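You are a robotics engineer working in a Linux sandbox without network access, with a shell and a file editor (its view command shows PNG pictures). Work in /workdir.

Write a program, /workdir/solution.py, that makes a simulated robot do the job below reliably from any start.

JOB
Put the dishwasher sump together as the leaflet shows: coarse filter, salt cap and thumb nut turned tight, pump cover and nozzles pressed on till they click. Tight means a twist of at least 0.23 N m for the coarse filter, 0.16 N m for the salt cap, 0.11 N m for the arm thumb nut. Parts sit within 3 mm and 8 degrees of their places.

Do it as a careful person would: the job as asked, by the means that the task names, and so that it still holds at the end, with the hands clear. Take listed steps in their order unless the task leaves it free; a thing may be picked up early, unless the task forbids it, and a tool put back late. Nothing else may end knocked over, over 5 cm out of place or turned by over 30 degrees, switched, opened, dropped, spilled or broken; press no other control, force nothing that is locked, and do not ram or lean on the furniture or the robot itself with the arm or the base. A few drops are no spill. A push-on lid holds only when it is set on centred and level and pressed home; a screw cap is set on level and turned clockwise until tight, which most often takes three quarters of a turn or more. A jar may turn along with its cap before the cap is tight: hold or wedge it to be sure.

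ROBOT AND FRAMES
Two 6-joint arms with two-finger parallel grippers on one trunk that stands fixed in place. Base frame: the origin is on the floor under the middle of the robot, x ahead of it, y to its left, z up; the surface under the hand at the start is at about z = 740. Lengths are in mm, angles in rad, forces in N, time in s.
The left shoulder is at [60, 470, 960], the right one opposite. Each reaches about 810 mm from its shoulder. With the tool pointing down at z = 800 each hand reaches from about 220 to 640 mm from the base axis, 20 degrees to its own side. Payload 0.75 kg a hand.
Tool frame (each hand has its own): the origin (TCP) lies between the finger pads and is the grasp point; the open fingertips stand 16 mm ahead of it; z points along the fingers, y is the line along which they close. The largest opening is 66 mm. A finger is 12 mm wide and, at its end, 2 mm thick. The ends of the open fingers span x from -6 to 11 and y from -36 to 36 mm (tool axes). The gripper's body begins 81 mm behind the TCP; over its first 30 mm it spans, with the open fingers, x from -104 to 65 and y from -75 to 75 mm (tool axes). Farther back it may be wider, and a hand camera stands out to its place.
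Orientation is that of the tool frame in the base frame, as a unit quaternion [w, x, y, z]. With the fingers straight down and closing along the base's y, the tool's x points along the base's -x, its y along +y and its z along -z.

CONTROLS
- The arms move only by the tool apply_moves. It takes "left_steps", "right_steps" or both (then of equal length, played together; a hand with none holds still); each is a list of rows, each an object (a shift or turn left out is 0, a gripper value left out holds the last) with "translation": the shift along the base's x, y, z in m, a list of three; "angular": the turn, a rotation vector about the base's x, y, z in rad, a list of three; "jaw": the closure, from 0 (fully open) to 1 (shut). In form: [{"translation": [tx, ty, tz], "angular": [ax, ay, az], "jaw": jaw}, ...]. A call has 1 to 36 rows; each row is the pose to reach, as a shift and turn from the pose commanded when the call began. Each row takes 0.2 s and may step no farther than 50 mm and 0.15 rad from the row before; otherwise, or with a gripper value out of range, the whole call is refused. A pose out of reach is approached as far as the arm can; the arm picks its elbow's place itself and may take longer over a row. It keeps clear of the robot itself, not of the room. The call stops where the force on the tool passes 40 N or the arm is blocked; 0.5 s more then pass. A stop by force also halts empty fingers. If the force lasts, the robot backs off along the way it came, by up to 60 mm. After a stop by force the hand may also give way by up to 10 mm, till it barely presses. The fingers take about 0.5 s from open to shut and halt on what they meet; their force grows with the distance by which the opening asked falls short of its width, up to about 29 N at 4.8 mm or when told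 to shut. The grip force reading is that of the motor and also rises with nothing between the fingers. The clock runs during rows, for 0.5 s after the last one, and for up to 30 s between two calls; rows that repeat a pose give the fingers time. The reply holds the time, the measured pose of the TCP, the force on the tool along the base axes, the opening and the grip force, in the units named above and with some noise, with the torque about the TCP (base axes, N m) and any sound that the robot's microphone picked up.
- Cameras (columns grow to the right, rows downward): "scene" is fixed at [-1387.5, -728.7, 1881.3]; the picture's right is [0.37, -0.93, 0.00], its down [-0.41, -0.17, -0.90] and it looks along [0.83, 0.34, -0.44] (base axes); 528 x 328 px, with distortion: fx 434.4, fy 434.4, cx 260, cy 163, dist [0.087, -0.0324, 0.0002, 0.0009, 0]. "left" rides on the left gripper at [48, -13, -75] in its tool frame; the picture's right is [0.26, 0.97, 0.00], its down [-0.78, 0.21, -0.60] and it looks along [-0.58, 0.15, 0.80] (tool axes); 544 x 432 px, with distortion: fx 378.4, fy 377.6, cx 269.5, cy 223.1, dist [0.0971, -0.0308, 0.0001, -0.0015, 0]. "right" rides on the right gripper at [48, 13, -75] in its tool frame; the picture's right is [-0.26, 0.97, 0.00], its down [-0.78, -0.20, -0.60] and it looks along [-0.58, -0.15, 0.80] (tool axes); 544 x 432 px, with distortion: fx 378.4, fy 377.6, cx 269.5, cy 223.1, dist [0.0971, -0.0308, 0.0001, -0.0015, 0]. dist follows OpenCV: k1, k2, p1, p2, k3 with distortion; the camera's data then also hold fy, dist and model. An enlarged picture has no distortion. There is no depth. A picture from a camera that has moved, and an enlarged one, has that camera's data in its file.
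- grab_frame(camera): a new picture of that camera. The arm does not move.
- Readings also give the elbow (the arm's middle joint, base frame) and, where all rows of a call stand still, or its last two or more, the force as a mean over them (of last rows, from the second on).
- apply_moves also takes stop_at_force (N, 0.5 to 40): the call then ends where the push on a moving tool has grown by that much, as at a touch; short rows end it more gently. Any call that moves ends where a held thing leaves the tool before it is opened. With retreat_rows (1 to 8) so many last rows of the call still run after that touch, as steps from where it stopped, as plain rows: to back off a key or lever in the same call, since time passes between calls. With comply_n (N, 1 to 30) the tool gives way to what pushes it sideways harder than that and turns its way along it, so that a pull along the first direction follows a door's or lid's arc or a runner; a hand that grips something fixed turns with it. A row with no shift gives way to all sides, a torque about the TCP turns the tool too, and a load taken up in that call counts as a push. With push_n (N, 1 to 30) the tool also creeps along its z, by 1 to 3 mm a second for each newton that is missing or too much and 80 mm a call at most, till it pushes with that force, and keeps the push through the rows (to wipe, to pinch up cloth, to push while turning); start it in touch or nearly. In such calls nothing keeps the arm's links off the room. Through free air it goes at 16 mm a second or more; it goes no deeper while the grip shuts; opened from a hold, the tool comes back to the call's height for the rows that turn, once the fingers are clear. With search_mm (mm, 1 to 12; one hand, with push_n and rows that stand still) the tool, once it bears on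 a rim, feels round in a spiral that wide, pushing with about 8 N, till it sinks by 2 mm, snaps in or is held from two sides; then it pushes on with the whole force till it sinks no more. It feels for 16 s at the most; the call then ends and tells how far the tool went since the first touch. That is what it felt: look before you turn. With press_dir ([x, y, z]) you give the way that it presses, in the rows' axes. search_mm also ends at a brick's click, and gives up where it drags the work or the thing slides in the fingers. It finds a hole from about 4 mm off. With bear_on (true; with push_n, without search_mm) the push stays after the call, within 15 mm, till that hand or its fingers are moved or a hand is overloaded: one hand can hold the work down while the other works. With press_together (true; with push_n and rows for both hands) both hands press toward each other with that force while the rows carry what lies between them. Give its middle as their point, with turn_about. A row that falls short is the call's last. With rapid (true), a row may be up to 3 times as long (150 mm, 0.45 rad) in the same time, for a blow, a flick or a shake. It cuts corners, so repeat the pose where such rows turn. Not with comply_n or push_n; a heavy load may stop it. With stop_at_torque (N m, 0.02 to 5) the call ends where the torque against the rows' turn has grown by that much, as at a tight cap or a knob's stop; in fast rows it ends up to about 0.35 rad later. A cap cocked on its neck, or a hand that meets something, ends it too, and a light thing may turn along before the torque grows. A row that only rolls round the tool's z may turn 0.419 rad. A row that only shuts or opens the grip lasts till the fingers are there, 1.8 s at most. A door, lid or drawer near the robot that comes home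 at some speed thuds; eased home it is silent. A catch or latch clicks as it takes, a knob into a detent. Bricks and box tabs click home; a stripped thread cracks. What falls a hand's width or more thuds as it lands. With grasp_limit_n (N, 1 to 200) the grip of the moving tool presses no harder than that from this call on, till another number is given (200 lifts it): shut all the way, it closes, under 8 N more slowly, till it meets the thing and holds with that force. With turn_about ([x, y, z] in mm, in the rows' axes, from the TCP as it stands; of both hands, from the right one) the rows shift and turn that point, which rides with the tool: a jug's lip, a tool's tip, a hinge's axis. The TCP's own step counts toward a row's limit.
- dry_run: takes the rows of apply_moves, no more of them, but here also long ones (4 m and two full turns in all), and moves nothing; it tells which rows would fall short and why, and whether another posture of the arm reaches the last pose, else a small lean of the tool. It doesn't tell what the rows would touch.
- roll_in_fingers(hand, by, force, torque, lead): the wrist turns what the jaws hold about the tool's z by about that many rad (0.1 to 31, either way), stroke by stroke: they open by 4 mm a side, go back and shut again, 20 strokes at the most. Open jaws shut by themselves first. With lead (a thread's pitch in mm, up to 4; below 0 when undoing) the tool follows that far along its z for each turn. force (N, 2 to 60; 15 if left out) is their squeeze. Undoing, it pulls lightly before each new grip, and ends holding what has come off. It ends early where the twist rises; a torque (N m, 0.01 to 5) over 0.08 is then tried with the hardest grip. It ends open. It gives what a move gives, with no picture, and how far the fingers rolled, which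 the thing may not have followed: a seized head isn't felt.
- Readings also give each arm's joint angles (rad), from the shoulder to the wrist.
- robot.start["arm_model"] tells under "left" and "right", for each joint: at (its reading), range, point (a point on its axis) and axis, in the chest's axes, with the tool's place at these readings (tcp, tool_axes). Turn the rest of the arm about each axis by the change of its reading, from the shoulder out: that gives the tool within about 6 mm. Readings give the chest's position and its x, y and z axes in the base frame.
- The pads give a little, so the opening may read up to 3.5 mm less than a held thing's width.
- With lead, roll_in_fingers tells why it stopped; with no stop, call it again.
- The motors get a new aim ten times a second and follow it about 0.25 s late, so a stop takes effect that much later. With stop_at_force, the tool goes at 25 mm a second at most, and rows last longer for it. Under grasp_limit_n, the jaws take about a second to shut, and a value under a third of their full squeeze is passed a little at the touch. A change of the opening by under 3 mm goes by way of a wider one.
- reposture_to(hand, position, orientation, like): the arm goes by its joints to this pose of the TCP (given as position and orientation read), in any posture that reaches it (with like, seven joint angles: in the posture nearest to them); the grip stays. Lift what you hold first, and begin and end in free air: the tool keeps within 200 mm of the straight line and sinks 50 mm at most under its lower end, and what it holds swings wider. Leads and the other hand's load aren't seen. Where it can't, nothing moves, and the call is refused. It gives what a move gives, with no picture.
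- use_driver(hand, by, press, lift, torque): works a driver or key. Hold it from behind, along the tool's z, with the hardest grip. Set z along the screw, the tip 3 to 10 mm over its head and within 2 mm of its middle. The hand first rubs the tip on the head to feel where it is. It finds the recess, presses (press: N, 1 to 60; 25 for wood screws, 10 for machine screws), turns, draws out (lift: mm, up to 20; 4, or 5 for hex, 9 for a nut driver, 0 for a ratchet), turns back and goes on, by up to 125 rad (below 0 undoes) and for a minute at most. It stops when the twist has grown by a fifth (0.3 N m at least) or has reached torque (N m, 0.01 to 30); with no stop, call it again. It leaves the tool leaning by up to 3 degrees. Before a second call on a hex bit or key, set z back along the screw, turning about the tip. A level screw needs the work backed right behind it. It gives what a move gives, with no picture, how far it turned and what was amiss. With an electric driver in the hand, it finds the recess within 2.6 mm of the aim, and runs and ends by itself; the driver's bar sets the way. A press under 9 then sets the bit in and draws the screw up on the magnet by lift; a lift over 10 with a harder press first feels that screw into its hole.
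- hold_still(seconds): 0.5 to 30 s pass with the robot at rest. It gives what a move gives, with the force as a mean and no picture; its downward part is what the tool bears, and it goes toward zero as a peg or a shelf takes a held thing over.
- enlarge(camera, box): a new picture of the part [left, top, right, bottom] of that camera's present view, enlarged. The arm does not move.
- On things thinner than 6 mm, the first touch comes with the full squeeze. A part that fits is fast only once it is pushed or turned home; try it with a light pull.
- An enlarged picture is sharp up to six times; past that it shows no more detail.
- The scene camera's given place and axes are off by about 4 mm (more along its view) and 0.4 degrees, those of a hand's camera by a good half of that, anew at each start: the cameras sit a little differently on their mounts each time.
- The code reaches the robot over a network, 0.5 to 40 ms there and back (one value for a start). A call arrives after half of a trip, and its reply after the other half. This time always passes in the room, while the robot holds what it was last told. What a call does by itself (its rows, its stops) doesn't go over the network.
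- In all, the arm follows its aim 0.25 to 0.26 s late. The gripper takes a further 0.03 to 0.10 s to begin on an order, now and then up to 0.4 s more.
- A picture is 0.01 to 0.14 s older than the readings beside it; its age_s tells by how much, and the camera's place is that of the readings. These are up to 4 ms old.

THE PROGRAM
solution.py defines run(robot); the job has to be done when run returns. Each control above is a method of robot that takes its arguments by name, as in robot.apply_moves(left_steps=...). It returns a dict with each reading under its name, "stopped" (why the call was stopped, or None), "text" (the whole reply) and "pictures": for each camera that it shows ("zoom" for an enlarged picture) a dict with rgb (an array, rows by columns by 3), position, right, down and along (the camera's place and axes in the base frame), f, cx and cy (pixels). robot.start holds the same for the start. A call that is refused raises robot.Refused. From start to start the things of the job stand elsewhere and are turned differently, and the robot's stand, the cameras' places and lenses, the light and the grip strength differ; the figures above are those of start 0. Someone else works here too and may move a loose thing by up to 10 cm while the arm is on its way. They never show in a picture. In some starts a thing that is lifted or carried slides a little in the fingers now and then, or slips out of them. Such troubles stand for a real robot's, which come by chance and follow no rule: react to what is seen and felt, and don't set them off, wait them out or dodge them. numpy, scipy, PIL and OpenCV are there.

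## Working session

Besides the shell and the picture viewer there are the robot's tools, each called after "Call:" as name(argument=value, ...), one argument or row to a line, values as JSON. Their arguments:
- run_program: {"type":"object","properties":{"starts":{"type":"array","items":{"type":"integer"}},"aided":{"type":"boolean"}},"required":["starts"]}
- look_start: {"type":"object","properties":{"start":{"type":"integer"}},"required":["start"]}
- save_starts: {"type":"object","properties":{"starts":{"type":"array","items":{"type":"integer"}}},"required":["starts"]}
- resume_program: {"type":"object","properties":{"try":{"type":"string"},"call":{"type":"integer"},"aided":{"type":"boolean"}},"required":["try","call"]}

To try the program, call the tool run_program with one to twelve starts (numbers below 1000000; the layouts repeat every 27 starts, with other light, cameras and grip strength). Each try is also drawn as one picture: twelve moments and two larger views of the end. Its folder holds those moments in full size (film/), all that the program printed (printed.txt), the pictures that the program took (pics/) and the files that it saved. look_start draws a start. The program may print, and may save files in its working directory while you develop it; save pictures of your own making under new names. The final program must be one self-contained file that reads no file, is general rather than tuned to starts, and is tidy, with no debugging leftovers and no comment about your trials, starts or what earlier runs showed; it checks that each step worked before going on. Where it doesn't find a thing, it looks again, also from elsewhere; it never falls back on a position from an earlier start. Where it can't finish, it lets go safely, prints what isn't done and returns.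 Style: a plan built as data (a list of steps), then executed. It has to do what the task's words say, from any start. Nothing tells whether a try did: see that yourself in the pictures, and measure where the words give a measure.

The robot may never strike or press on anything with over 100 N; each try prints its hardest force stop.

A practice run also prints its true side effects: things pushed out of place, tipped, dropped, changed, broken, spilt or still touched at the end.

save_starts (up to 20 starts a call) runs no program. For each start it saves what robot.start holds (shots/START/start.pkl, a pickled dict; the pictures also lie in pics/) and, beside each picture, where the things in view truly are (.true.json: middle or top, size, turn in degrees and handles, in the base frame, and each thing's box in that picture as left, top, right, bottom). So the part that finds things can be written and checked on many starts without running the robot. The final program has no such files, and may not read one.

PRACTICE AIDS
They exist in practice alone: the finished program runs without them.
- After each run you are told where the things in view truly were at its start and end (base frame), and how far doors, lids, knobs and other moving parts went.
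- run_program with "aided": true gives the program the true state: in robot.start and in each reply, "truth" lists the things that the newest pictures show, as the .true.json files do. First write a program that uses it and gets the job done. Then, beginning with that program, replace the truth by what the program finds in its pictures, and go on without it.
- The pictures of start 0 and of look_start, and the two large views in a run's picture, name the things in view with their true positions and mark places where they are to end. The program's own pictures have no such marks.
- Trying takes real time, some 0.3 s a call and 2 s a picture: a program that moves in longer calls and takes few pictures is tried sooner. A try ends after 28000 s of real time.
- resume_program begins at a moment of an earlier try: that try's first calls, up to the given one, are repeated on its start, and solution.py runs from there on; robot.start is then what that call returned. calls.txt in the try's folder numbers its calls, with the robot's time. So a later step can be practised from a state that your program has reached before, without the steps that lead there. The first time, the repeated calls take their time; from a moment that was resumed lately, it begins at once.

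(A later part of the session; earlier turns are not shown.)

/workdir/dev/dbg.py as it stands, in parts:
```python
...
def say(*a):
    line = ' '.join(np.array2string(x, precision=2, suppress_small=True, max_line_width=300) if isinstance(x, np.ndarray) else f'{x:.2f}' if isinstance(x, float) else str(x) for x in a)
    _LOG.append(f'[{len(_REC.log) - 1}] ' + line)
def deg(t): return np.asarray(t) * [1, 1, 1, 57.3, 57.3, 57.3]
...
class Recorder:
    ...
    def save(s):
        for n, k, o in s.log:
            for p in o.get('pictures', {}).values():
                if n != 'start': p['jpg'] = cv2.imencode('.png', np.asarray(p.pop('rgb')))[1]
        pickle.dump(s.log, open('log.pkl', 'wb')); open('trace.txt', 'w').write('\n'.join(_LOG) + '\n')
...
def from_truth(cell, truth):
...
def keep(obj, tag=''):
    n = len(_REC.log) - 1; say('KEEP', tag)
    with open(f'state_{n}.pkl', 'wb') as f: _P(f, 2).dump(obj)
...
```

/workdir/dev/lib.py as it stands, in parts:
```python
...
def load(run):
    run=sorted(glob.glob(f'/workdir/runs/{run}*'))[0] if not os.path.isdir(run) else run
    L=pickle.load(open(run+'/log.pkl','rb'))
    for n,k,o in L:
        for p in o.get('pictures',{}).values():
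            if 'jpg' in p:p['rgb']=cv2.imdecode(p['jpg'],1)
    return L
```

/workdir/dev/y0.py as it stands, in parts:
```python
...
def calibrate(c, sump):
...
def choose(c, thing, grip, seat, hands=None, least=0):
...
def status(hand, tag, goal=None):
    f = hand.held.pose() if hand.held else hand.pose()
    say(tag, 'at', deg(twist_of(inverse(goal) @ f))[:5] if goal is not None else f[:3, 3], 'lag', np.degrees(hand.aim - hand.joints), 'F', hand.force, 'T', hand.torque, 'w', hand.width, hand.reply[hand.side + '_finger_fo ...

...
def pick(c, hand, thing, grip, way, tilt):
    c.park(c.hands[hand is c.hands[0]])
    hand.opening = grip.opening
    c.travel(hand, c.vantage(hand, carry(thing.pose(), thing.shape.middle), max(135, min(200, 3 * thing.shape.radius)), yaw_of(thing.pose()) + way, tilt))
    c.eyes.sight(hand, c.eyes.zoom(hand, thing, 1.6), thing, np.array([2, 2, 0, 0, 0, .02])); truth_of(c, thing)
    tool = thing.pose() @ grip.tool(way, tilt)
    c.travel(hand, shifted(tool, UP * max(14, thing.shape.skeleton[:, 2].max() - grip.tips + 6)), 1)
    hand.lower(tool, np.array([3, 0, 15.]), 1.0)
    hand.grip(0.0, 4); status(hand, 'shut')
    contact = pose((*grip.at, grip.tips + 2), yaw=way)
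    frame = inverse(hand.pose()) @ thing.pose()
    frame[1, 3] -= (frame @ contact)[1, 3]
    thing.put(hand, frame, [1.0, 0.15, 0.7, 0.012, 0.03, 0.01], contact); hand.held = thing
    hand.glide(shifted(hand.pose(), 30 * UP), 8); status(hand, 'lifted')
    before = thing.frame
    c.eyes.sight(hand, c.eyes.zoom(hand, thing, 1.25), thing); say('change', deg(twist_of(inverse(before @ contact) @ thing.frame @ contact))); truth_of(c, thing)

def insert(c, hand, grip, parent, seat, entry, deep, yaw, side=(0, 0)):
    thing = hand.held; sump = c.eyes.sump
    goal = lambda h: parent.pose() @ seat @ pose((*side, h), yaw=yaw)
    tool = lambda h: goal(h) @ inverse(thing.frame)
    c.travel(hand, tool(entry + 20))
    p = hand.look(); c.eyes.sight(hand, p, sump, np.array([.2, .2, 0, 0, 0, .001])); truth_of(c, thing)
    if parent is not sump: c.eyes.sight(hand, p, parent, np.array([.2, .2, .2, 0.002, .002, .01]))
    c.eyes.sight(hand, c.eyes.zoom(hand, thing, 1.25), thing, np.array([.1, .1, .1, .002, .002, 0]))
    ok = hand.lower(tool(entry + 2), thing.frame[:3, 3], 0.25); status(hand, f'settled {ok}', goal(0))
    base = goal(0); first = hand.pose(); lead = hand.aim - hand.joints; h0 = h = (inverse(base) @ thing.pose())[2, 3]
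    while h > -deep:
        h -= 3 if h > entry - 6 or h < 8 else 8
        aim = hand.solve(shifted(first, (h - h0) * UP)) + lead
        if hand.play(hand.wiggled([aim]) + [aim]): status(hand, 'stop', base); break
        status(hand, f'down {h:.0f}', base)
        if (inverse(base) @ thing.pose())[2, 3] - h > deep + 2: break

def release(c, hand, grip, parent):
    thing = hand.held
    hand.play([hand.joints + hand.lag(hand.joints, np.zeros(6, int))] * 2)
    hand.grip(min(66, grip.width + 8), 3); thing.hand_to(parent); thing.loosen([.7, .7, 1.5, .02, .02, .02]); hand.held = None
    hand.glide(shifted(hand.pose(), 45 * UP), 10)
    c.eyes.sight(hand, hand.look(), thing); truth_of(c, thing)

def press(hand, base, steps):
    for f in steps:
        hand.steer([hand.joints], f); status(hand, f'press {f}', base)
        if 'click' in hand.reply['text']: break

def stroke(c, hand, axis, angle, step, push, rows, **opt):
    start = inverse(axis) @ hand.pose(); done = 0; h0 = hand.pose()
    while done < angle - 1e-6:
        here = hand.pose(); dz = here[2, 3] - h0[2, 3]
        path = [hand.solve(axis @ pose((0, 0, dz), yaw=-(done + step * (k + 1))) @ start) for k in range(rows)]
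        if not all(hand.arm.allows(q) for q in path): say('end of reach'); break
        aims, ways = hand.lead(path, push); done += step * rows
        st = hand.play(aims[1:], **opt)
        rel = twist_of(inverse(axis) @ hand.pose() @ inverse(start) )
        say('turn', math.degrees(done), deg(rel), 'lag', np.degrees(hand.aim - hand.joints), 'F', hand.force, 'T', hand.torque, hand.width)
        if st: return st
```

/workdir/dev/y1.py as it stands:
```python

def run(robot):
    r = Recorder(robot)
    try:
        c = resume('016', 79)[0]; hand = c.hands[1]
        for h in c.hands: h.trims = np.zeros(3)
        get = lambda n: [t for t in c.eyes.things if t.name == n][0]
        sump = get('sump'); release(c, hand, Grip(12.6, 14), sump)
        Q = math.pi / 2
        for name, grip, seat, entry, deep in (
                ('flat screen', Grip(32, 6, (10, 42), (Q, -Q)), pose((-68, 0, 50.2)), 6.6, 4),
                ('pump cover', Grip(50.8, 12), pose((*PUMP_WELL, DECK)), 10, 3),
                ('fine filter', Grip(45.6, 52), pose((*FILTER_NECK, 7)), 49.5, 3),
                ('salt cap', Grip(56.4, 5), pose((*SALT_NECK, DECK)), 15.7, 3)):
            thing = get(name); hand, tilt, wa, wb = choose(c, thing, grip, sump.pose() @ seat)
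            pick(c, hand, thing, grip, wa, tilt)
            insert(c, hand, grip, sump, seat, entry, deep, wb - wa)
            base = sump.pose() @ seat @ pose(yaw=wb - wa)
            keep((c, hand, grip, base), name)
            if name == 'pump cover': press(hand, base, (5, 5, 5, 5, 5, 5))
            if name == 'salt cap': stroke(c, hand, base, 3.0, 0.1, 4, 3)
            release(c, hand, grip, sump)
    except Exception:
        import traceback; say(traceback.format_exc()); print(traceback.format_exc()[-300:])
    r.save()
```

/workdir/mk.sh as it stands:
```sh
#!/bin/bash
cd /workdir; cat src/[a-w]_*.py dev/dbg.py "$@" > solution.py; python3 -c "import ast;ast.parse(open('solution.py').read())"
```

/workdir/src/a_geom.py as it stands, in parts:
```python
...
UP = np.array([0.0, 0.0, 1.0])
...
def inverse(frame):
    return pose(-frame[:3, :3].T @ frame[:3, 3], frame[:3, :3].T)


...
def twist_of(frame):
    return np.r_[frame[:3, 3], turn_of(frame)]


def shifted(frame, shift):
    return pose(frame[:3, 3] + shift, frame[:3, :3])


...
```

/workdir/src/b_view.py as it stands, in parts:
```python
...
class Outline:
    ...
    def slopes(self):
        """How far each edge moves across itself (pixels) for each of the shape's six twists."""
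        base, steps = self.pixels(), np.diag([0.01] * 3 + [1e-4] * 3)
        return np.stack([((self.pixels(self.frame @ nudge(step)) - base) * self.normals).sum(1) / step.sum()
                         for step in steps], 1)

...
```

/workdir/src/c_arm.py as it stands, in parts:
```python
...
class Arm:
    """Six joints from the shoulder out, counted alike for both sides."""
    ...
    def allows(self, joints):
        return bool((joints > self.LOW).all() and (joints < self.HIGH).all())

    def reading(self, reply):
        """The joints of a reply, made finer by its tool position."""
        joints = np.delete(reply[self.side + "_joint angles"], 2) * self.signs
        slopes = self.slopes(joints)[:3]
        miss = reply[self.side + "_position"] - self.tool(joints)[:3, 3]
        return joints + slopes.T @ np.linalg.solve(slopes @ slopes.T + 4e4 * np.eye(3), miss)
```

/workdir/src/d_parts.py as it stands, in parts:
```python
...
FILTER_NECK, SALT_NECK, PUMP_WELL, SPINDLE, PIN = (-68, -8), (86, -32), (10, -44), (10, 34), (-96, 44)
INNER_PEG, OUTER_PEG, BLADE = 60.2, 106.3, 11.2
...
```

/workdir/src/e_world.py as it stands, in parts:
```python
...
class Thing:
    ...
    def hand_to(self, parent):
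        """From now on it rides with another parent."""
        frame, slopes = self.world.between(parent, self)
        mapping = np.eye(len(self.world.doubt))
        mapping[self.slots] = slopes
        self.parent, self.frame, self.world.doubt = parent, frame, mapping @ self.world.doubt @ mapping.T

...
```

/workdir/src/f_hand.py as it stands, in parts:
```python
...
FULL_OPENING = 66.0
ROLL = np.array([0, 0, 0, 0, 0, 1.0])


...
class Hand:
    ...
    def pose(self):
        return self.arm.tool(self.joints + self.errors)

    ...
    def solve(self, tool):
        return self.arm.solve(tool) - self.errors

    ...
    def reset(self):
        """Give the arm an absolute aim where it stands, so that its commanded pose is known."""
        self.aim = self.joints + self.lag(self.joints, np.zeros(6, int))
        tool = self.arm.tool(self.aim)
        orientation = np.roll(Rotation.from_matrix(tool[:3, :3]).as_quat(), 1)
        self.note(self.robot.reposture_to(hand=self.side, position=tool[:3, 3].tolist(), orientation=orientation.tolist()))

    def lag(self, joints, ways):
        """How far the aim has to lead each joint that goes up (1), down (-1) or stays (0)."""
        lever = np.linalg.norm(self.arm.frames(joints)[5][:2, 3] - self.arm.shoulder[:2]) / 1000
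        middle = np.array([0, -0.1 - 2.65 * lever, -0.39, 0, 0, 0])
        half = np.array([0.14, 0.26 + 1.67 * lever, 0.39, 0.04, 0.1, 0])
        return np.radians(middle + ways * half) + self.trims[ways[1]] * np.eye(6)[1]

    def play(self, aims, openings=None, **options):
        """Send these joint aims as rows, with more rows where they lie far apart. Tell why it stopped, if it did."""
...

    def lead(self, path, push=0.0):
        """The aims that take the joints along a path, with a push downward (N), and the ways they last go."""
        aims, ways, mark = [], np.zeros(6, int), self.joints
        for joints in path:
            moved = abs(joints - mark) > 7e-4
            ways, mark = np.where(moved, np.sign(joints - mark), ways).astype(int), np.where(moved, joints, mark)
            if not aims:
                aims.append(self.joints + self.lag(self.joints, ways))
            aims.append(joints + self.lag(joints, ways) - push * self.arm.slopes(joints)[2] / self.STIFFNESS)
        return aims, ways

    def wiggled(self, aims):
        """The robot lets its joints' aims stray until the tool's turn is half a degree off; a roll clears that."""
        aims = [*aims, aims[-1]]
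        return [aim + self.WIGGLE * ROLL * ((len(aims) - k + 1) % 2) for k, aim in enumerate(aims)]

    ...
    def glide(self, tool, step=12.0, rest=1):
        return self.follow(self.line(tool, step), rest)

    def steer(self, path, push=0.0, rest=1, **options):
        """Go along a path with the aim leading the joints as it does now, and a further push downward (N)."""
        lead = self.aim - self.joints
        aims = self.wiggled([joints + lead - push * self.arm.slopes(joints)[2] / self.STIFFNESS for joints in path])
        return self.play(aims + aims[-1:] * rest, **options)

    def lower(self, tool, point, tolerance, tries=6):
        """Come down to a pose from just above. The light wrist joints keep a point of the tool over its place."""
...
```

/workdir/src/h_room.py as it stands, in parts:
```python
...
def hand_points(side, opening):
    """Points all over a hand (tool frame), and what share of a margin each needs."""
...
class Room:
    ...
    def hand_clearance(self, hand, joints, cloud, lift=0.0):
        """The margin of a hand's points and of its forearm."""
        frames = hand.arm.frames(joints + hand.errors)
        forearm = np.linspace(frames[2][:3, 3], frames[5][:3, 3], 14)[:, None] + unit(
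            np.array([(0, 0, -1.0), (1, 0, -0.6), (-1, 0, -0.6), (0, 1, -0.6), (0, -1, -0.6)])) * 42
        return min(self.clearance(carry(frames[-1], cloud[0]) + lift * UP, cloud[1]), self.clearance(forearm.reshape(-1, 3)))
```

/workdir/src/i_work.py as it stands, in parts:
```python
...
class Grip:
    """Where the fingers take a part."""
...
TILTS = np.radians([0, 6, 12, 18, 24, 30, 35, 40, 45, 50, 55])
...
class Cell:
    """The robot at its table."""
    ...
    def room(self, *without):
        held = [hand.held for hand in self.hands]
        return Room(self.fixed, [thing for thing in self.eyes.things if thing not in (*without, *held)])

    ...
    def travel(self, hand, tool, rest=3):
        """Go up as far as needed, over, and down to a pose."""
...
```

```bash
cd /workdir; ls runs | tail -1; cut -c1-190 runs/018*/trace.txt | grep -v "travel\|before"
```

```text
018_start4
[4] sight right impeller True 0.91 89 f 378 [  9.78 -43.62  46.35   0.06   0.21 -30.59]
[4]   truth [478.0, 0.0, 799.0] [786.0, 812.0] -128.00 0 mine [474.28  -1.73 786.76]
[4] choose flat screen 18.02 left [24. 90. 90.]
[7] sight left flat screen True 0.90 331 f 390 [540.51 193.95  -0.01   0.01  -0.01 -90.07]
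[7]   truth [545.0, 195.0, 750.0] [740.0, 760.0] -90.00 0 mine [540.51 193.95 740.24]
[8] lower miss [  2.05  -1.57 -18.66]
[9] lower miss [-1.44  0.35 -6.83]
[10] lower miss [-0.82 -0.74 -1.69]
[11] lower miss [-0.47  0.14  0.59]
[12] shut at [582.37 183.59 763.27] lag [-0.02 -0.46 -0.56  0.06 -0.16 -0.26] F [-4.   3.1  3.5] T [ 0.23 -0.01  0.07] w 32.90 32.60
[13] lifted at [539.27 194.34 767.44] lag [-0.02 -3.12 -0.68  0.17 -0.12 -0.33] F [ 3.7 -1.5 -4.7] T [0.   0.05 0.01] w 32.90 32.80
[14] sight left flat screen True 0.72 423 f 378 [  47.84    9.71    5.76  113.86 -114.18  -23.02]
[14] change [ 0.44 -0.17 -1.48  0.48 -0.22 -0.07]
[14]   truth [544.0, 195.0, 777.0] [767.0, 788.0] -91.00 0 mine [540.41 193.96 766.07]
[16] sight left sump True 0.87 76 f 378 [518.57   2.2    0.01  -0.08  -0.01 -97.57]
[16]   truth [530.0, 71.0, 827.0] [817.0, 838.0] -99.00 0 mine [526.55  69.78 816.13]
[17] sight left flat screen True 0.65 423 f 378 [  47.87    9.66    5.86  113.88 -114.12  -22.96]
[17] lower miss [  1.04   0.05 -17.08]
[18] lower miss [-0.46  0.51 -4.89]
[19] lower miss [ 0.2  -0.04 -2.36]
[20] lower miss [0.2  0.05 1.52]
[20] settled True at [ 0.08 -0.19  7.08 -0.    0.18] lag [-0.05 -0.43 -0.93  0.01  0.05  0.11] F [-4.2  4.5  0.8] T [0.01 0.   0.02] w 32.90 33.00
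[21] down 4 at [-0.32 -0.41  4.95 -0.11  0.3 ] lag [-0.05 -0.44 -0.74  0.01 -0.29  0.05] F [-7.3  7.9  2.1] T [0.14 0.17 0.06] w 32.90 32.90
[22] down 1 at [0.02 0.35 2.11 0.07 0.35] lag [-0.03 -0.54 -0.52 -0.05 -0.22 -0.23] F [-1.8  1.6  2.4] T [0.15 0.22 0.06] w 32.90 33.00
[23] down -2 at [-0.03  0.73 -0.44  0.17  0.21] lag [-0.08 -0.39 -0.76 -0.01  0.03 -0.22] F [ 2.8 -2.6  3.1] T [0.22 0.3  0.  ] w 32.90 32.50
[24] down -5 at [-0.25  0.99 -2.01  0.27  0.56] lag [-0.   -0.44 -0.4  -0.22 -0.34 -0.56] F [ 4.8 -6.1  9.2] T [0.54 0.41 0.07] w 32.90 32.90
[24] KEEP flat screen
[28] sight left flat screen True 0.57 82 f 378 [-67.98  -1.57  42.77   0.09   1.5    0.13]
[28]   truth [532.0, 71.0, 800.0] [790.0, 810.0] -98.00 0 mine [526.    69.83 782.95]
[28] choose pump cover 24.47 right [ 12.  50. 150.]
[31] sight right pump cover True 0.71 474 f 600 [ 480.89 -235.26    0.      0.      0.    -27.  ]
[31]   truth [484.0, -234.0, 756.0] [740.0, 772.0] -27.00 0 mine [ 480.89 -235.26  740.27]
[32] lower miss [ -1.56  -0.61 -26.85]
[33] lower miss [ -1.05  -0.15 -10.45]
[34] lower miss [-0.94 -0.67 -1.81]
[35] lower miss [0.19 0.03 1.03]
[36] shut at [ 481.98 -234.83  768.1 ] lag [-0.05 -0.42 -0.27 -0.16  0.02  0.12] F [-3.2 -1.4  3.1] T [ 0.13 -0.23 -0.03] w 49.60 33.00
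[37] lifted at [ 481.89 -233.73  770.12] lag [ 0.01 -2.4  -0.65 -0.3   0.38  0.18] F [ 2.3  2.1 -5.2] T [ 0.01 -0.1  -0.02] w 49.60 32.80
[38] sight right pump cover True 0.66 570 f 570 [   7.13   -0.08   26.83   71.61 -153.59   -7.18]
[38] change [-0.51 -0.08  0.12  0.14  0.09 -0.  ]
[38]   truth [485.0, -233.0, 786.0] [770.0, 802.0] -27.00 0 mine [ 481.81 -234.4   770.06]
[40] sight right sump True 0.79 339 f 378 [518.67   2.1    0.01  -0.08  -0.03 -97.6 ]
[40]   truth [474.0, -1.0, 826.0] [810.0, 843.0] 3.00 0 mine [470.59  -2.87 810.94]
[41] sight right pump cover True 0.65 568 f 567 [   7.17   -0.08   26.77   71.59 -153.53   -7.18]
[41] lower miss [  3.09   0.95 -12.21]
[42] lower miss [ 0.8   0.   -2.96]
[43] lower miss [-0.31 -1.14 -0.41]
[44] lower miss [-0.05  1.16  1.3 ]
[45] lower miss [-0.3   0.15  2.35]
[46] lower miss [ 0.11 -0.31  0.09]
[47] lower miss [-0.19 -0.29  0.13]
[47] settled False at [ 0.2   0.28 11.87 -0.42 -0.11] lag [-0.02 -0.97  0.14  0.02 -0.49 -0.14] F [1.8 2.  2.1] T [-0.13  0.05 -0.06] w 49.60 33.30
[48] down 9 at [ 0.5   0.36  9.94 -0.34 -0.17] lag [ 0.01 -0.86  0.12 -0.01 -0.48 -0.09] F [2.6 1.8 3.2] T [-0.2   0.11 -0.01] w 49.60 32.70
[49] down 6 at [-0.29 -0.22  3.76 -0.36 -0.08] lag [-0.02 -0.74 -0.71  0.02  0.16 -0.49] F [-3.6 -3.6  0.8] T [ 0.08 -0.11  0.  ] w 49.60 32.70
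[50] TEXT heard: snap
[50] down 3 at [-0.22 -0.06  0.38 -0.21 -0.21] lag [-0.02 -0.54 -1.22  0.02  0.66 -0.55] F [-6.6 -7.  -1.3] T [ 0.27 -0.17 -0.09] w 49.60 33.10
[51] down -0 at [-0.27 -0.22  0.34 -0.15 -0.08] lag [ 0.03 -0.37 -0.97 -0.12  0.19 -0.55] F [-3.8 -3.5  3. ] T [ 0.11  0.05 -0.04] w 49.60 33.40
[52] down -3 at [-0.12 -0.16  0.36 -0.14 -0.09] lag [ 0.04 -0.22 -0.68 -0.11 -0.22 -0.56] F [-13.7 -14.7   3.9] T [ 0.1  -0.07 -0.1 ] w 49.60 33.20
[52] KEEP pump cover
[53] press 5 at [ 0.14  0.02  0.14 -0.03 -0.21] lag [ 0.04  0.57 -0.54 -0.15  0.3  -0.56] F [ 6.1  6.5 14.5] T [-0.3   0.24 -0.09] w 49.60 33.20
[54] press 5 at [-0.15 -0.18  0.18 -0.14 -0.07] lag [ 0.04  1.13  0.17 -0.18  0.15 -0.67] F [-6.4 -7.8 11.9] T [ 0.3  -0.14  0.  ] w 49.60 32.70
[55] press 5 at [-0.05 -0.1   0.   -0.14 -0.09] lag [ 0.04  1.77  0.65 -0.22  0.34 -0.56] F [ 2.9  3.3 18.6] T [ 0.1  -0.02 -0.06] w 49.60 33.60
[56] press 5 at [-0.07 -0.13 -0.14 -0.05 -0.37] lag [-0.01  2.84  0.24 -0.12  1.23 -0.56] F [12.5 14.2 23.5] T [-0.21  0.1  -0.03] w 49.60 33.00
[57] press 5 at [-0.32 -0.56 -1.44 -0.2  -0.38] lag [-0.    3.47  0.54 -0.15  1.49  0.02] F [13.7 14.5 23.5] T [-0.18  0.1   0.07] w 49.60 32.80
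[58] press 5 at [-1.51 -2.05 -5.05 -0.63 -0.29] lag [-0.06  4.1   0.43  0.03  1.9   0.13] F [ 0.9  1.6 22.1] T [ 0.21 -0.4   0.04] w 49.60 32.70
[62] sight right pump cover True 0.67 288 f 378 [ 10.42 -44.09  47.27   0.04  -0.86 100.39]
[62]   truth [478.0, 0.0, 802.0] [786.0, 818.0] 0.00 0 mine [473.6   -2.37 787.7 ]
[62] choose fine filter 25.57 left [  6. -70.  50.]
[65] sight left fine filter True 0.97 380 f 486 [311.56 210.6   -0.    -0.     0.    26.  ]
[65]   truth [316.0, 213.0, 769.0] [740.0, 798.0] 26.00 0 mine [311.56 210.6  740.35]
[66] lower miss [  0.03   0.25 -12.84]
[67] lower miss [ -1.48   1.78 -11.27]
[68] lower miss [-1.38  2.26 -8.09]
[69] lower miss [ 0.16  0.32 -1.47]
[70] lower miss [ 0.36 -0.9   0.89]
[71] shut at [312.61 209.53 807.78] lag [ 0.06 -0.18 -0.08  0.04 -0.08 -0.23] F [-3.   2.7  2.5] T [-0.14 -0.18  0.03] w 44.80 32.70
[72] lifted at [312.47 210.48 769.94] lag [-0.03 -2.02 -0.84 -0.16  0.39  0.2 ] F [ 0.8  0.7 -6.2] T [-0.19 -0.1   0.01] w 44.80 33.20
[73] sight left fine filter True 0.73 452 f 559 [   9.4    -0.18   67.11 -100.5  -142.97    5.17]
[73] change [-0.6   0.02 -0.31  0.12 -0.12  0.  ]
[73]   truth [316.0, 212.0, 798.0] [769.0, 827.0] 26.00 0 mine [312.41 210.34 769.67]
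[75] sight left sump True 0.76 182 f 378 [518.88   2.09   0.01  -0.09  -0.02 -97.61]
[75]   truth [525.0, 72.0, 845.0] [816.0, 874.0] 22.00 0 mine [521.33  70.04 816.  ]
[76] sight left fine filter True 0.83 449 f 557 [   9.47   -0.36   67.11 -100.46 -142.89    5.01]
[76] lower miss [ -1.17   0.66 -17.21]
[77] lower miss [ 1.62 -2.03 -0.62]
[78] lower miss [ 0.63 -0.99  4.44]
[79] lower miss [ 0.64 -0.56  4.98]
[80] lower miss [ 0.48 -0.31  4.6 ]
[81] lower miss [-1.    0.54  2.29]
[82] lower miss [-0.85  0.87 -0.74]
[82] settled False at [ 0.45 -1.13 52.24 -0.09  0.34] lag [ 0.01 -1.53  0.44 -0.04 -0.66 -0.51] F [-12.3  11.1  -2.3] T [-0.1  -0.22 -0.01] w 44.80 33.30
[83] down 49 at [-0.16  0.16 39.79  0.27  0.56] lag [ 0.01 -1.75 -0.91 -0.04  0.49 -0.16] F [ 0.5  0.4 -1.8] T [-0.13 -0.15 -0.03] w 44.80 33.30
[84] down 46 at [ 0.16  0.43 37.72  0.37  0.46] lag [ 0.02 -1.87 -0.49 -0.15  0.14 -0.37] F [10.1 -9.2  0.3] T [ 0.02  0.1  -0.01] w 44.80 33.00
[85] down 43 at [ 0.25  0.4  34.52  0.35  0.45] lag [ 0.01 -1.9  -0.47 -0.15  0.17 -0.36] F [ 12.1 -10.1   0. ] T [ 0.1   0.15 -0.01] w 44.80 32.30
[86] down 35 at [ 0.19  0.87 26.94  0.4   0.5 ] lag [ 0.   -1.92 -0.36 -0.16  0.01 -0.11] F [-6.4  5.3 -2.7] T [-0.23 -0.19 -0.02] w 44.80 33.40
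[87] down 27 at [-0.29  1.51 17.98  0.48  0.5 ] lag [ 0.02 -1.8  -0.77 -0.16  0.23 -0.43] F [-7.7  6.6 -3.2] T [-0.23 -0.22  0.02] w 44.80 32.60
[88] down 19 at [-0.39  1.7  10.6   0.44  0.52] lag [ 0.02 -1.67 -0.9  -0.16  0.27 -0.07] F [ 13.9 -11.9  -0.6] T [0.06 0.15 0.01] w 44.80 33.10
[89] down 11 at [-0.08  0.28  7.36  0.04  0.47] lag [-0.02 -1.36 -0.63 -0.    0.07 -0.28] F [ 5.4 -5.  -0.1] T [ 0.08 -0.03 -0.01] w 44.80 32.50
[90] down 3 at [ 0.64 -0.58  5.85 -0.07  0.12] lag [ 0.08 -1.02 -0.07 -0.3  -0.58  0.03] F [ 5.1 -4.3  2.8] T [ 0.18  0.27 -0.01] w 44.80 33.30
[91] down 0 at [ 0.04 -0.18  2.46 -0.1   0.18] lag [ 0.08 -0.76 -0.67 -0.19 -0.25 -0.37] F [-14.4  12.    0. ] T [-0.08 -0.21 -0.03] w 44.80 32.90
[92] down -3 at [-0.02 -0.11  2.54 -0.13  0.31] lag [ 0.02 -0.62 -0.35 -0.06 -0.74 -0.42] F [-3.9  2.7  5.5] T [ 0.28  0.19 -0.09] w 44.80 33.10
[92] KEEP fine filter
[96] sight left fine filter True 0.90 164 f 378 [-67.84  -6.38  11.14   1.11  -1.75 119.7 ]
[96]   truth [524.0, 72.0, 779.0] [750.0, 808.0] 22.00 0 mine [521.52  70.21 751.47]
[96] choose salt cap 27.47 right [  0. 160. 140.]
[99] sight right salt cap True 0.57 467 f 591 [ 366.55 -251.29    0.     -0.02    0.   -108.01]
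[99]   truth [370.0, -249.0, 750.0] [740.0, 759.0] -108.00 0 mine [ 366.55 -251.29  740.44]
[100] lower miss [  1.14   0.22 -20.75]
[101] lower miss [ 0.35 -0.16 -5.99]
[102] lower miss [-0.   -0.34 -1.31]
[103] lower miss [1.3  0.74 1.  ]
[104] lower miss [-0.91  0.53  1.41]
[105] lower miss [-0.24 -0.18  1.44]
[106] shut at [ 368.71 -248.68  759.58] lag [ 0.02 -0.29 -0.37  0.27  0.15 -0.65] F [ 0.4 -0.4  3. ] T [ 0.07  0.11 -0.06] w 55.90 32.60
[107] lifted at [ 366.74 -251.27  769.42] lag [ 0.02 -2.11 -0.66 -0.07  0.08 -0.34] F [-0.6 -0.9 -6.6] T [ 0.13 -0.15 -0.07] w 55.90 32.80
[108] sight right salt cap True 0.63 542 f 566 [  3.85   0.    18.78 176.71 -31.06  -0.94]
[108] change [-0.31 -0.05  0.33  0.11  0.33  0.  ]
[108]   truth [370.0, -250.0, 778.0] [769.0, 788.0] -108.00 0 mine [ 366.86 -251.59  769.7 ]
[110] sight right sump True 0.83 340 f 378 [518.74   2.     0.01  -0.08  -0.01 -97.62]
[110]   truth [480.0, -76.0, 831.0] [822.0, 841.0] -118.00 0 mine [476.21 -78.08 822.5 ]
[111] sight right salt cap True 0.62 540 f 564 [  3.9   -0.02  18.8  176.82 -31.09  -0.9 ]
[111] lower miss [ -0.53  -0.83 -18.08]
[112] lower miss [ 0.83 -0.02 -5.77]
[113] lower miss [-0.11 -0.47 -0.79]
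[114] lower miss [ 0.16 -1.08 -0.49]
[115] lower miss [0.51 0.07 0.35]
[116] lower miss [0.5  0.04 0.78]
[117] lower miss [-0.07  0.61  0.64]
[117] settled False at [ 0.51  0.34 17.06  0.67 -0.51] lag [-0.06 -0.66 -0.42 -0.02 -0.21 -0.39] F [-11.3 -11.5   0.5] T [ 0.16 -0.16  0.  ] w 55.90 33.10
[118] down 14 at [-0.38  0.26 15.07  0.75 -0.26] lag [-0.1  -0.53 -0.48 -0.03 -0.02 -0.38] F [2.2 2.1 2.4] T [-0.18  0.11  0.01] w 55.90 33.00
[119] down 11 at [-0.38 -0.02 13.51  0.67 -0.16] lag [-0.08 -0.32 -0.61 -0.14 -0.04 -0.26] F [-1.7 -1.6  2.8] T [ 0.06  0.07 -0.02] w 55.90 33.30
[120] down 8 at [-0.07 -0.07 10.63  0.58 -0.16] lag [-0.05 -0.24 -0.73 -0.23 -0.02 -0.25] F [-1.8  0.2  6.4] T [-0.14  0.3  -0.05] w 55.90 32.70
[121] down 0 at [-0.11 -0.01 10.35  0.58 -0.16] lag [-0.04  0.3  -0.28 -0.23 -1.02 -0.45] F [-9.  -9.  12.6] T [ 0.08  0.51 -0.05] w 55.90 32.90
[121] KEEP salt cap
[122] turn 17.19 [  0.26  -0.2    0.05   0.04   0.03 -16.79] lag [-0.16  0.19 -0.75 -0.02  0.29  0.37] F [-10.1  -9.    5.2] T [ 0.32 -0.07  0.05] 55.90
[123] turn 34.38 [  0.    -0.04  -0.08  -0.02   0.1  -33.81] lag [-0.14  0.17 -0.75 -0.03  0.37  0.57] F [-4.1 -3.4  6.1] T [0.15 0.02 0.08] 55.90
[124] turn 51.57 [  0.06  -0.3   -0.25  -0.08   0.08 -51.02] lag [-0.14  0.18 -0.8  -0.08  0.38  0.56] F [-9.7 -9.   5. ] T [ 0.17 -0.13  0.03] 55.90
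[125] turn 68.75 [  0.    -0.17  -0.56   0.02   0.   -68.15] lag [-0.17  0.03 -0.53  0.06  0.17  0.58] F [-5.2 -3.6  7.9] T [ 0.16 -0.11  0.05] 55.90
[126] turn 85.94 [  0.04  -0.41  -0.7   -0.08   0.27 -85.47] lag [-0.19 -1.92 -0.43  0.06  0.73  0.41] F [12.7 12.8 -0.5] T [-0.46  0.37  0.06] 55.90
[127] turn 103.13 [  -0.14   -0.47   -0.63   -0.25    0.29 -102.82] lag [-0.17 -1.85 -0.52 -0.02  0.83  0.29] F [16.3 16.8 -1.1] T [-0.3   0.48  0.04] 55.90
[128] turn 120.32 [   0.22   -0.82   -0.96   -0.57    0.32 -120.24] lag [-0.14 -1.53 -1.22 -0.17  1.18  0.13] F [ -0.3   1.  -11.9] T [ 0.28 -0.26  0.04] 55.90
[129] turn 137.51 [   0.31   -0.7    -1.35   -0.16    0.3  -136.95] lag [-0.23 -1.85 -0.6   0.12  0.62  0.46] F [ 7.1  8.7 -1.5] T [ 0.   -0.23  0.09] 55.90
[130] turn 154.70 [   0.54   -0.84   -1.46   -0.35    0.38 -154.13] lag [-0.24 -1.62 -0.98  0.11  0.9   0.47] F [14.  13.3 -0.1] T [-0.27  0.06  0.06] 55.90
[130] end of reach
[134] sight right salt cap True 0.64 253 f 378 [  85.85  -33.24   54.26   -0.8    -0.23 -174.66]
[134]   truth [479.0, -78.0, 804.0] [794.0, 813.0] 88.00 0 mine [474.43 -78.65 794.84]
```

```bash
cd /workdir; python3 - <<'E'
exec(open('dev/lib.py').read())
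L=load('012');A=Arm('right',L[0][2]);k0=None
for n,k,o in L:
    if o.get('tag')==('rep',2):
        q=A.reading(o);a=o['aims']['right']
        if k0 is None:k0=q
        print(np.degrees(q-k0),np.degrees(a-q),round(o['time'],1),np.degrees(q[2]).round())
E
```

```text
[0. 0. 0. 0. 0. 0.] [ 0.08 -1.19 -0.19 -0.07 -0.01 -0.18] 131.9 63.0
[ 0.01 -0.    0.    0.    0.    0.  ] [ 0.06 -1.19 -0.09 -0.08 -0.01 -0.18] 132.7 63.0
[0.   0.01 0.01 0.   0.01 0.  ] [ 0.07 -1.2  -0.   -0.08 -0.02 -0.18] 133.4 63.0
[ 0.06 -0.03  0.18 -0.13 -0.03 -0.23] [ 0.01 -1.16 -0.07  0.06  0.02  0.05] 134.1 63.0
[ 0.07 -0.04  0.19 -0.13 -0.02 -0.23] [ 0.01 -1.16  0.02  0.06  0.01  0.05] 134.8 63.0
[ 0.09 -0.02  0.62 -0.12 -0.12 -0.23] [-0.01 -1.18 -0.31  0.05  0.11  0.05] 135.5 64.0
[ 0.09 -0.01  0.62 -0.12 -0.11 -0.23] [-0.02 -1.18 -0.22  0.05  0.1   0.05] 136.2 64.0
[ 0.09  0.    0.81 -0.12 -0.23 -0.23] [-0.01 -1.2  -0.3   0.05  0.22  0.05] 136.9 64.0
[ 0.09  0.01  0.82 -0.12 -0.22 -0.23] [-0.02 -1.2  -0.21  0.05  0.21  0.05] 137.7 64.0
[ 0.07 -0.01  0.88 -0.19 -0.25 -0.23] [ 0.   -1.18 -0.18  0.11  0.24  0.05] 138.4 64.0
[ 0.08 -0.05  0.89 -0.19 -0.11 -0.23] [-0.   -1.15 -0.28  0.11  0.1   0.05] 139.1 64.0
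[ 0.08 -0.05  0.9  -0.18 -0.1  -0.23] [-0.   -1.15 -0.39  0.11  0.09  0.05] 139.8 64.0
[ 0.08 -0.02  0.82 -0.19  0.02 -0.23] [-0.   -1.18 -0.41  0.11 -0.03  0.05] 140.5 64.0
[ 0.09 -0.03  0.81 -0.18  0.02 -0.23] [-0.01 -1.16 -0.5   0.11 -0.03  0.05] 141.2 64.0
[ 0.08 -0.    0.48 -0.18  0.37 -0.23] [-0.01 -1.19 -0.27  0.11 -0.38  0.05] 141.9 64.0
[ 0.08 -0.01  0.38 -0.19  0.39 -0.23] [-0.   -1.19 -0.27  0.11 -0.4   0.05] 142.7 63.0
[ 0.09 -0.    0.36 -0.18  0.36 -0.23] [-0.02 -1.19 -0.35  0.11 -0.38  0.05] 143.4 63.0
[ 0.12 -0.    0.36 -0.11  0.02 -0.23] [-0.04 -1.19 -0.45  0.04 -0.03  0.05] 144.1 63.0
[ 0.12 -0.    0.36 -0.11  0.02 -0.34] [-0.04 -1.19 -0.55  0.04 -0.03  0.16] 144.8 63.0
[ 0.12  0.01  0.31 -0.11  0.03 -0.34] [-0.04 -1.2  -0.61  0.04 -0.04  0.16] 145.5 63.0
[ 0.1   0.03  0.22 -0.12  0.04 -0.34] [-0.02 -1.22 -0.61  0.05 -0.05  0.16] 146.2 63.0
[ 0.1  -0.02 -0.03 -0.12  0.16 -0.34] [-0.03 -1.17 -0.46  0.05 -0.17  0.16] 147.0 63.0
[ 0.1  -0.03 -0.1  -0.12  0.15 -0.34] [-0.03 -1.17 -0.49  0.05 -0.16  0.16] 147.7 63.0
[ 0.1  -0.01 -0.16 -0.12  0.19 -0.34] [-0.03 -1.19 -0.53  0.05 -0.2   0.16] 148.4 63.0
[ 0.1   0.01 -0.44 -0.12  0.36 -0.34] [-0.02 -1.21 -0.36  0.05 -0.37  0.16] 149.1 63.0
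[ 0.1   0.01 -0.49 -0.12  0.37 -0.34] [-0.02 -1.21 -0.4   0.05 -0.38  0.16] 149.8 63.0
[ 0.09  0.01 -0.59 -0.01  0.04 -0.34] [-0.01 -1.2  -0.4  -0.06 -0.05  0.16] 150.5 63.0
[ 0.09 -0.01 -0.58 -0.01 -0.   -0.34] [-0.02 -1.19 -0.51 -0.06 -0.01  0.16] 151.2 63.0
[ 0.09 -0.01 -0.6  -0.01 -0.02 -0.34] [-0.01 -1.19 -0.59 -0.06  0.01  0.16] 152.0 62.0
[ 0.09 -0.02 -0.62 -0.01 -0.03 -0.34] [-0.01 -1.17 -0.68 -0.06  0.02  0.16] 152.7 62.0
```

```bash
cd /workdir; python3 - <<'E'
s=open('src/f_hand.py').read()
a=s.index("    def lead(");b=s.index("    def wiggled(")
s=s[:a]+'''    def lead(self, path, push=0.0, least=7e-4, ways=STILL):
        """The aims that take the joints along a path, with a push downward (N), and the ways they last go."""
        aims, mark = [], self.joints
        for joints in path:
            moved = abs(joints - mark) > least
            ways, mark = np.where(moved, np.sign(joints - mark), ways).astype(int), np.where(moved, joints, mark)
            if not aims:
                aims.append(self.joints + self.lag(self.joints, ways) + self.pushing(self.joints, push))
            aims.append(joints + self.lag(joints, ways) + self.pushing(joints, push))
        return aims, ways

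    def pushing(self, joints, force):
        """How far the aim has to lead the joints for that push downward (N)."""
        return -force * self.arm.slopes(joints)[2] / self.STIFFNESS

'''+s[b:]
s=s.replace("joints + lead - push * self.arm.slopes(joints)[2] / self.STIFFNESS for","joints + lead + self.pushing(joints, push) for")
s=s.replace("ROLL = np.array([0, 0, 0, 0, 0, 1.0])","ROLL = np.array([0, 0, 0, 0, 0, 1.0])\nSTILL, SINKING = np.zeros(6, int), np.array([0, 1, 0, 0, 0, 0])       # the ways that the joints go")
s=s.replace("self.lag(self.joints, np.zeros(6, int))","self.lag(self.joints, STILL)")
open('src/f_hand.py','w').write(s)
s=open('dev/y0.py').read()
s=s[:s.index("def press(")]+'''
def press(hand, base, steps):
    for f in steps:
        if 'heard' in hand.reply['text']: break
        hand.steer([hand.joints], f); status(hand, f'press {f}', base)

def arc(c, hand, room, grip, axis, tilt):
    cloud = hand_points(hand.side, grip.opening); best = []; run = []
    for way in np.radians(np.arange(360, -361, -5)):
        q = hand.solve(axis @ grip.tool(way, tilt))
        good = hand.arm.allows(q) and room.hand_clearance(hand, q, cloud, 2) >= 5
        if good and run and abs(q - run[-1][1]).max() > 1: run = []
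        run = run + [(way, q)] if good else []
        if len(run) > len(best): best = run
    return [w for w, q in best]

def stroke(c, hand, axis, step, push, rows, past, **opt):
    start = inverse(axis) @ hand.pose(); done = 0; room = c.room(); cloud = hand_points(hand.side, hand.width); ways = SINKING
    while past[0] > 0:
        path = [hand.solve(axis @ pose((0, 0, -0.5 * done), yaw=-(done + step * (k + 1))) @ start) for k in range(rows)]
        if not all(hand.arm.allows(q) and room.hand_clearance(hand, q, cloud, 2) >= 3 for q in path): say('end of reach'); break
        aims, ways = hand.lead(path, push, 0.01, ways); done += step * rows
        st = hand.play(aims[1:], **opt)
        rel = twist_of(inverse(axis) @ hand.pose() @ inverse(start))
        say('turn', math.degrees(done), deg(rel), 'lag', np.degrees(hand.aim - hand.joints), 'F', hand.force, 'T', hand.torque, hand.width)
        if hand.torque[2] > 0.27 or past[0] < 6: past[0] -= 1
        if st: return st

def screw(c, hand, grip, base, strokes, tilt):
    thing = hand.held; past = [6]; hand.play(hand.wiggled([hand.joints + hand.lag(hand.joints, SINKING)]))
    for k in range(strokes):
        z = hand.held.pose()[2, 3]; axis = pose(np.r_[base[:2, 3], z]); say('stroke', k, 'z', z - c.eyes.sump.pose()[2, 3])
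        stroke(c, hand, axis, 0.1, 2, 3, past)
        if past[0] <= 0 or k == strokes - 1: break
        axis = pose(np.r_[base[:2, 3], hand.held.pose()[2, 3]]); room = c.room()
        hand.play([hand.joints + hand.lag(hand.joints, STILL)]); hand.grip(grip.opening, 2)
        arcs = [(arc(c, hand, room, grip, axis, t), t) for t in TILTS[:8]]; say('arcs', [len(a) * 5 for a, t in arcs])
        ways, tilt = max(arcs, key=lambda a: min(len(a[0]), 30) - 10 * a[1]); say('arc', math.degrees(ways[0]), math.degrees(tilt))
        thing.hand_to(c.eyes.sump); hand.held = None
        tool = axis @ grip.tool(ways[0], tilt); hand.glide(shifted(hand.pose(), 22 * UP), rest=0); c.travel(hand, shifted(tool, 18 * UP), 1); hand.lower(tool, np.array([3, 0, 15.]), 1.0, 4)
        hand.grip(0., 4); thing.hand_to(hand); hand.held = thing; status(hand, 'regrip')
'''
s=s.replace("thing.frame[:3, 3], 0.25)","thing.frame[:3, 3], 0.5, 4)").replace("hand.lower(tool(entry + 2)","hand.lower(tool(entry + 3)").replace("hand.lower(tool, np.array([3, 0, 15.]), 1.0)","hand.lower(tool, np.array([3, 0, 15.]), 1.2, 4)")
s=s.replace("h -= 3 if h > entry - 6 or h < 8 else 8","h -= 4 if h > entry - 4 or h < 8 else 10")
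s=s.replace("        status(hand, f'down {h:.0f}', base)\n","        status(hand, f'down {h:.0f}', base)\n        if 'heard' in hand.reply['text']: break\n")
open('dev/y0.py','w').write(s)
open('dev/y1.py','w').write('''
def run(robot):
    r = Recorder(robot)
    try:
        c = Cell(r); from_truth(c, robot.start['truth'])
        get = lambda n: [t for t in c.eyes.things if t.name == n and t.parent is c.eyes.table][0]
        sump = c.eyes.sump = get('sump'); calibrate(c, sump); arm = get('spray arm')
        Q = math.pi / 2
        for name, grip, parent, seat, entry, deep in (
                ('fine filter', Grip(45.6, 50), sump, pose((*FILTER_NECK, 10)), 46.5, 3),
                ('salt cap', Grip(56.4, 5), sump, pose((*SALT_NECK, 56.3)), 5.4, 3),
                ('bearing ring', Grip(27.6, 2), sump, pose((*SPINDLE, 84)), 32.3, 3),
                ('coarse filter', Grip(51.2, 44), sump, pose((*FILTER_NECK, 22.7)), 45.3, 3),
                ('spray arm', Grip(37, 3, ways=(0, 2 * Q, .4, -.4, 2 * Q + .4, 2 * Q - .4)), sump, pose((*SPINDLE, 93)), 23.3, 3),
                ('thumb nut', Grip(29.6, 4), sump, pose((*SPINDLE, 106)), 10.3, 3),
                ('blue nozzle', Grip(16, 3), arm, pose((INNER_PEG, 0, BLADE)), 7.8, 3),
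                ('orange nozzle', Grip(16, 3), arm, pose((OUTER_PEG, 0, BLADE)), 7.8, 3)):
            thing = get(name); hand, tilt, wa, wb = choose(c, thing, grip, parent.pose() @ seat)
            pick(c, hand, thing, grip, wa, tilt)
            insert(c, hand, grip, parent, seat, entry, deep, wb - wa)
            base = parent.pose() @ seat @ pose(yaw=wb - wa)
            keep((c, hand, grip, base), name)
            if 'nozzle' in name: press(hand, base, (3, 3, 3, 3, 3))
            if name in ('salt cap', 'coarse filter', 'thumb nut'): screw(c, hand, grip, base, 8, tilt)
            release(c, hand, grip, parent)
    except Exception:
        import traceback; say(traceback.format_exc()); print(traceback.format_exc()[-300:])
    r.save()
''')
E
./mk.sh dev/y0.py dev/y1.py
```

```text
(no output)
```

Call:
run_program(
  starts=[4],
  aided=true,
)

```text
start 4: the program ran to its end; ended at 71 s after 43 calls; force stops 0; side effects: none; picture: runs/019_start4/film.png
truly, at the start (base frame, mm): dishwasher sump middle [523.0, 4.0, 798.0], turned -98.0 degrees; sump seal middle [397.0, 222.0, 751.0], turned -95.0 degrees; flat screen middle [545.0, 195.0, 750.0], turned -90.0 degrees; fine filter middle [316.0, 213.0, 769.0], turned 26.0 degrees; pump impeller middle [322.0, -172.0, 753.0], turned -132.0 degrees; bearing ring middle [455.0, -164.0, 744.0], turned 150.0 degrees; spray arm middle [310.0, -5.0, 750.0], turned -90.0 degrees; coarse filter middle [594.0, -283.0, 773.0], turned -10.0 degrees; pump cover middle [484.0, -234.0, 756.0], turned -27.0 degrees; salt cap middle [370.0, -249.0, 750.0], turned -108.0 degrees; arm thumb nut middle [257.0, -163.0, 749.0], turned 107.0 degrees; blue nozzle middle [494.0, 280.0, 747.0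], turned -138.0 degrees; blue nozzle middle [384.0, -6.0, 747.0], turned -108.0 degrees; orange nozzle middle [371.0, 43.0, 749.0], turned -26.0 degrees; trap cup middle [393.0, 317.0, 764.0], turned -90.0 degrees; seal rest middle [397.0, 222.0, 744.0], turned -95.0 degrees
truly, at the end (base frame, mm): dishwasher sump middle [523.0, 4.0, 798.0], turned -98.0 degrees; flat screen middle [545.0, 195.0, 750.0], turned -90.0 degrees; fine filter middle [524.0, 72.0, 779.0], turned 22.0 degrees; pump impeller middle [322.0, -172.0, 753.0], turned -132.0 degrees; bearing ring middle [455.0, -164.0, 744.0], turned 150.0 degrees; spray arm middle [310.0, -5.0, 750.0], turned -90.0 degrees; coarse filter middle [594.0, -283.0, 773.0], turned -10.0 degrees; pump cover middle [484.0, -234.0, 756.0], turned -27.0 degrees; salt cap middle [370.0, -249.0, 750.0], turned -108.0 degrees; seal rest middle [397.0, 222.0, 744.0], turned -95.0 degrees; sump leaflet middle [774.0, -33.0, 873.0], turned -93.0 degrees; union nut middle [580.0, 317.0, 751.0], turned -90.0 degrees; trap cup middle [393.0, 317.0, 764.0], turned -90.0 degrees; yellow baby bottle middle [400.0, -355.0, 796.0], turned -90.0 degrees; trap body middle [485.0, 361.0, 777.0], turned -90.0 degrees; bottle teat middle [315.0, -350.0, 758.0], turned -90.0 degrees
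 self.play(aims + aims[-1:] * rest)
  File "solution.py", line 669, in play
    count = int((np.linalg.norm(steps.reshape(4, 2, 3), axis=2) / (42, 0.115)).max()) + 1
            ~~~^^^^^^^^^^^^^^^^^^^^^^^^^^^^^^^^^^^^^^^^^^^^^^^^^^^^^^^^^^^^^^^^^^^^^^
ValueError: cannot convert float NaN to integer
```

```bash
cd /workdir; ls runs | tail -1; cut -c1-175 runs/019*/trace.txt | grep -v "travel\|before\|lower miss\|sight\|lifted\|shut at" | sed -n '6,400p'
```

```text
019_start4
[26]   truth [316.0, 213.0, 769.0] [740.0, 798.0] 26.00 0 mine [311.66 210.84 739.92]
[33] change [-0.7  -0.02 -0.4   0.2  -0.22  0.  ]
[33]   truth [316.0, 213.0, 798.0] [769.0, 827.0] 26.00 0 mine [312.89 210.57 768.8 ]
[35]   truth [523.0, 74.0, 846.0] [816.0, 875.0] 22.00 0 mine [520.24  71.62 815.89]
[40] settled False at [-0.54  2.16 31.49  0.93  0.79] lag [ 0.02 -1.66 -2.14 -0.1   1.24 -0.03] F [ 2.2 -2.2 -3.3] T [-0.24 -0.2  -0.03] w 44.80 33.00
[41] down 21 at [ 0.17  0.25 29.77  0.57  0.58] lag [ 0.05 -1.81 -0.27 -0.09 -0.06 -0.29] F [10.1 -8.3 -0.3] T [ 0.13  0.16 -0.02] w 44.80 32.80
[41] KEEP fine filter
[43] Traceback (most recent call last):
  File "solution.py", line 1234, in run
    release(c, hand, grip, parent)
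    ~~~~~~~^^^^^^^^^^^^^^^^^^^^^^^
  File "solution.py", line 1166, in release
    hand.glide(shifted(hand.pose(), 45 * UP), 10)
    ~~~~~~~~~~^^^^^^^^^^^^^^^^^^^^^^^^^^^^^^^^^^^
  File "solution.py", line 722, in glide
    return self.follow(self.line(tool, step), rest)
           ~~~~~~~~~~~^^^^^^^^^^^^^^^^^^^^^^^^^^^^^
  File "solution.py", line 710, in follow
    stopped = self.play(aims + aims[-1:] * rest)
  File "solution.py", line 669, in play
    count = int((np.linalg.norm(steps.reshape(4, 2, 3), axis=2) / (42, 0.115)).max()) + 1
            ~~~^^^^^^^^^^^^^^^^^^^^^^^^^^^^^^^^^^^^^^^^^^^^^^^^^^^^^^^^^^^^^^^^^^^^^^
ValueError: cannot convert float NaN to integer
```

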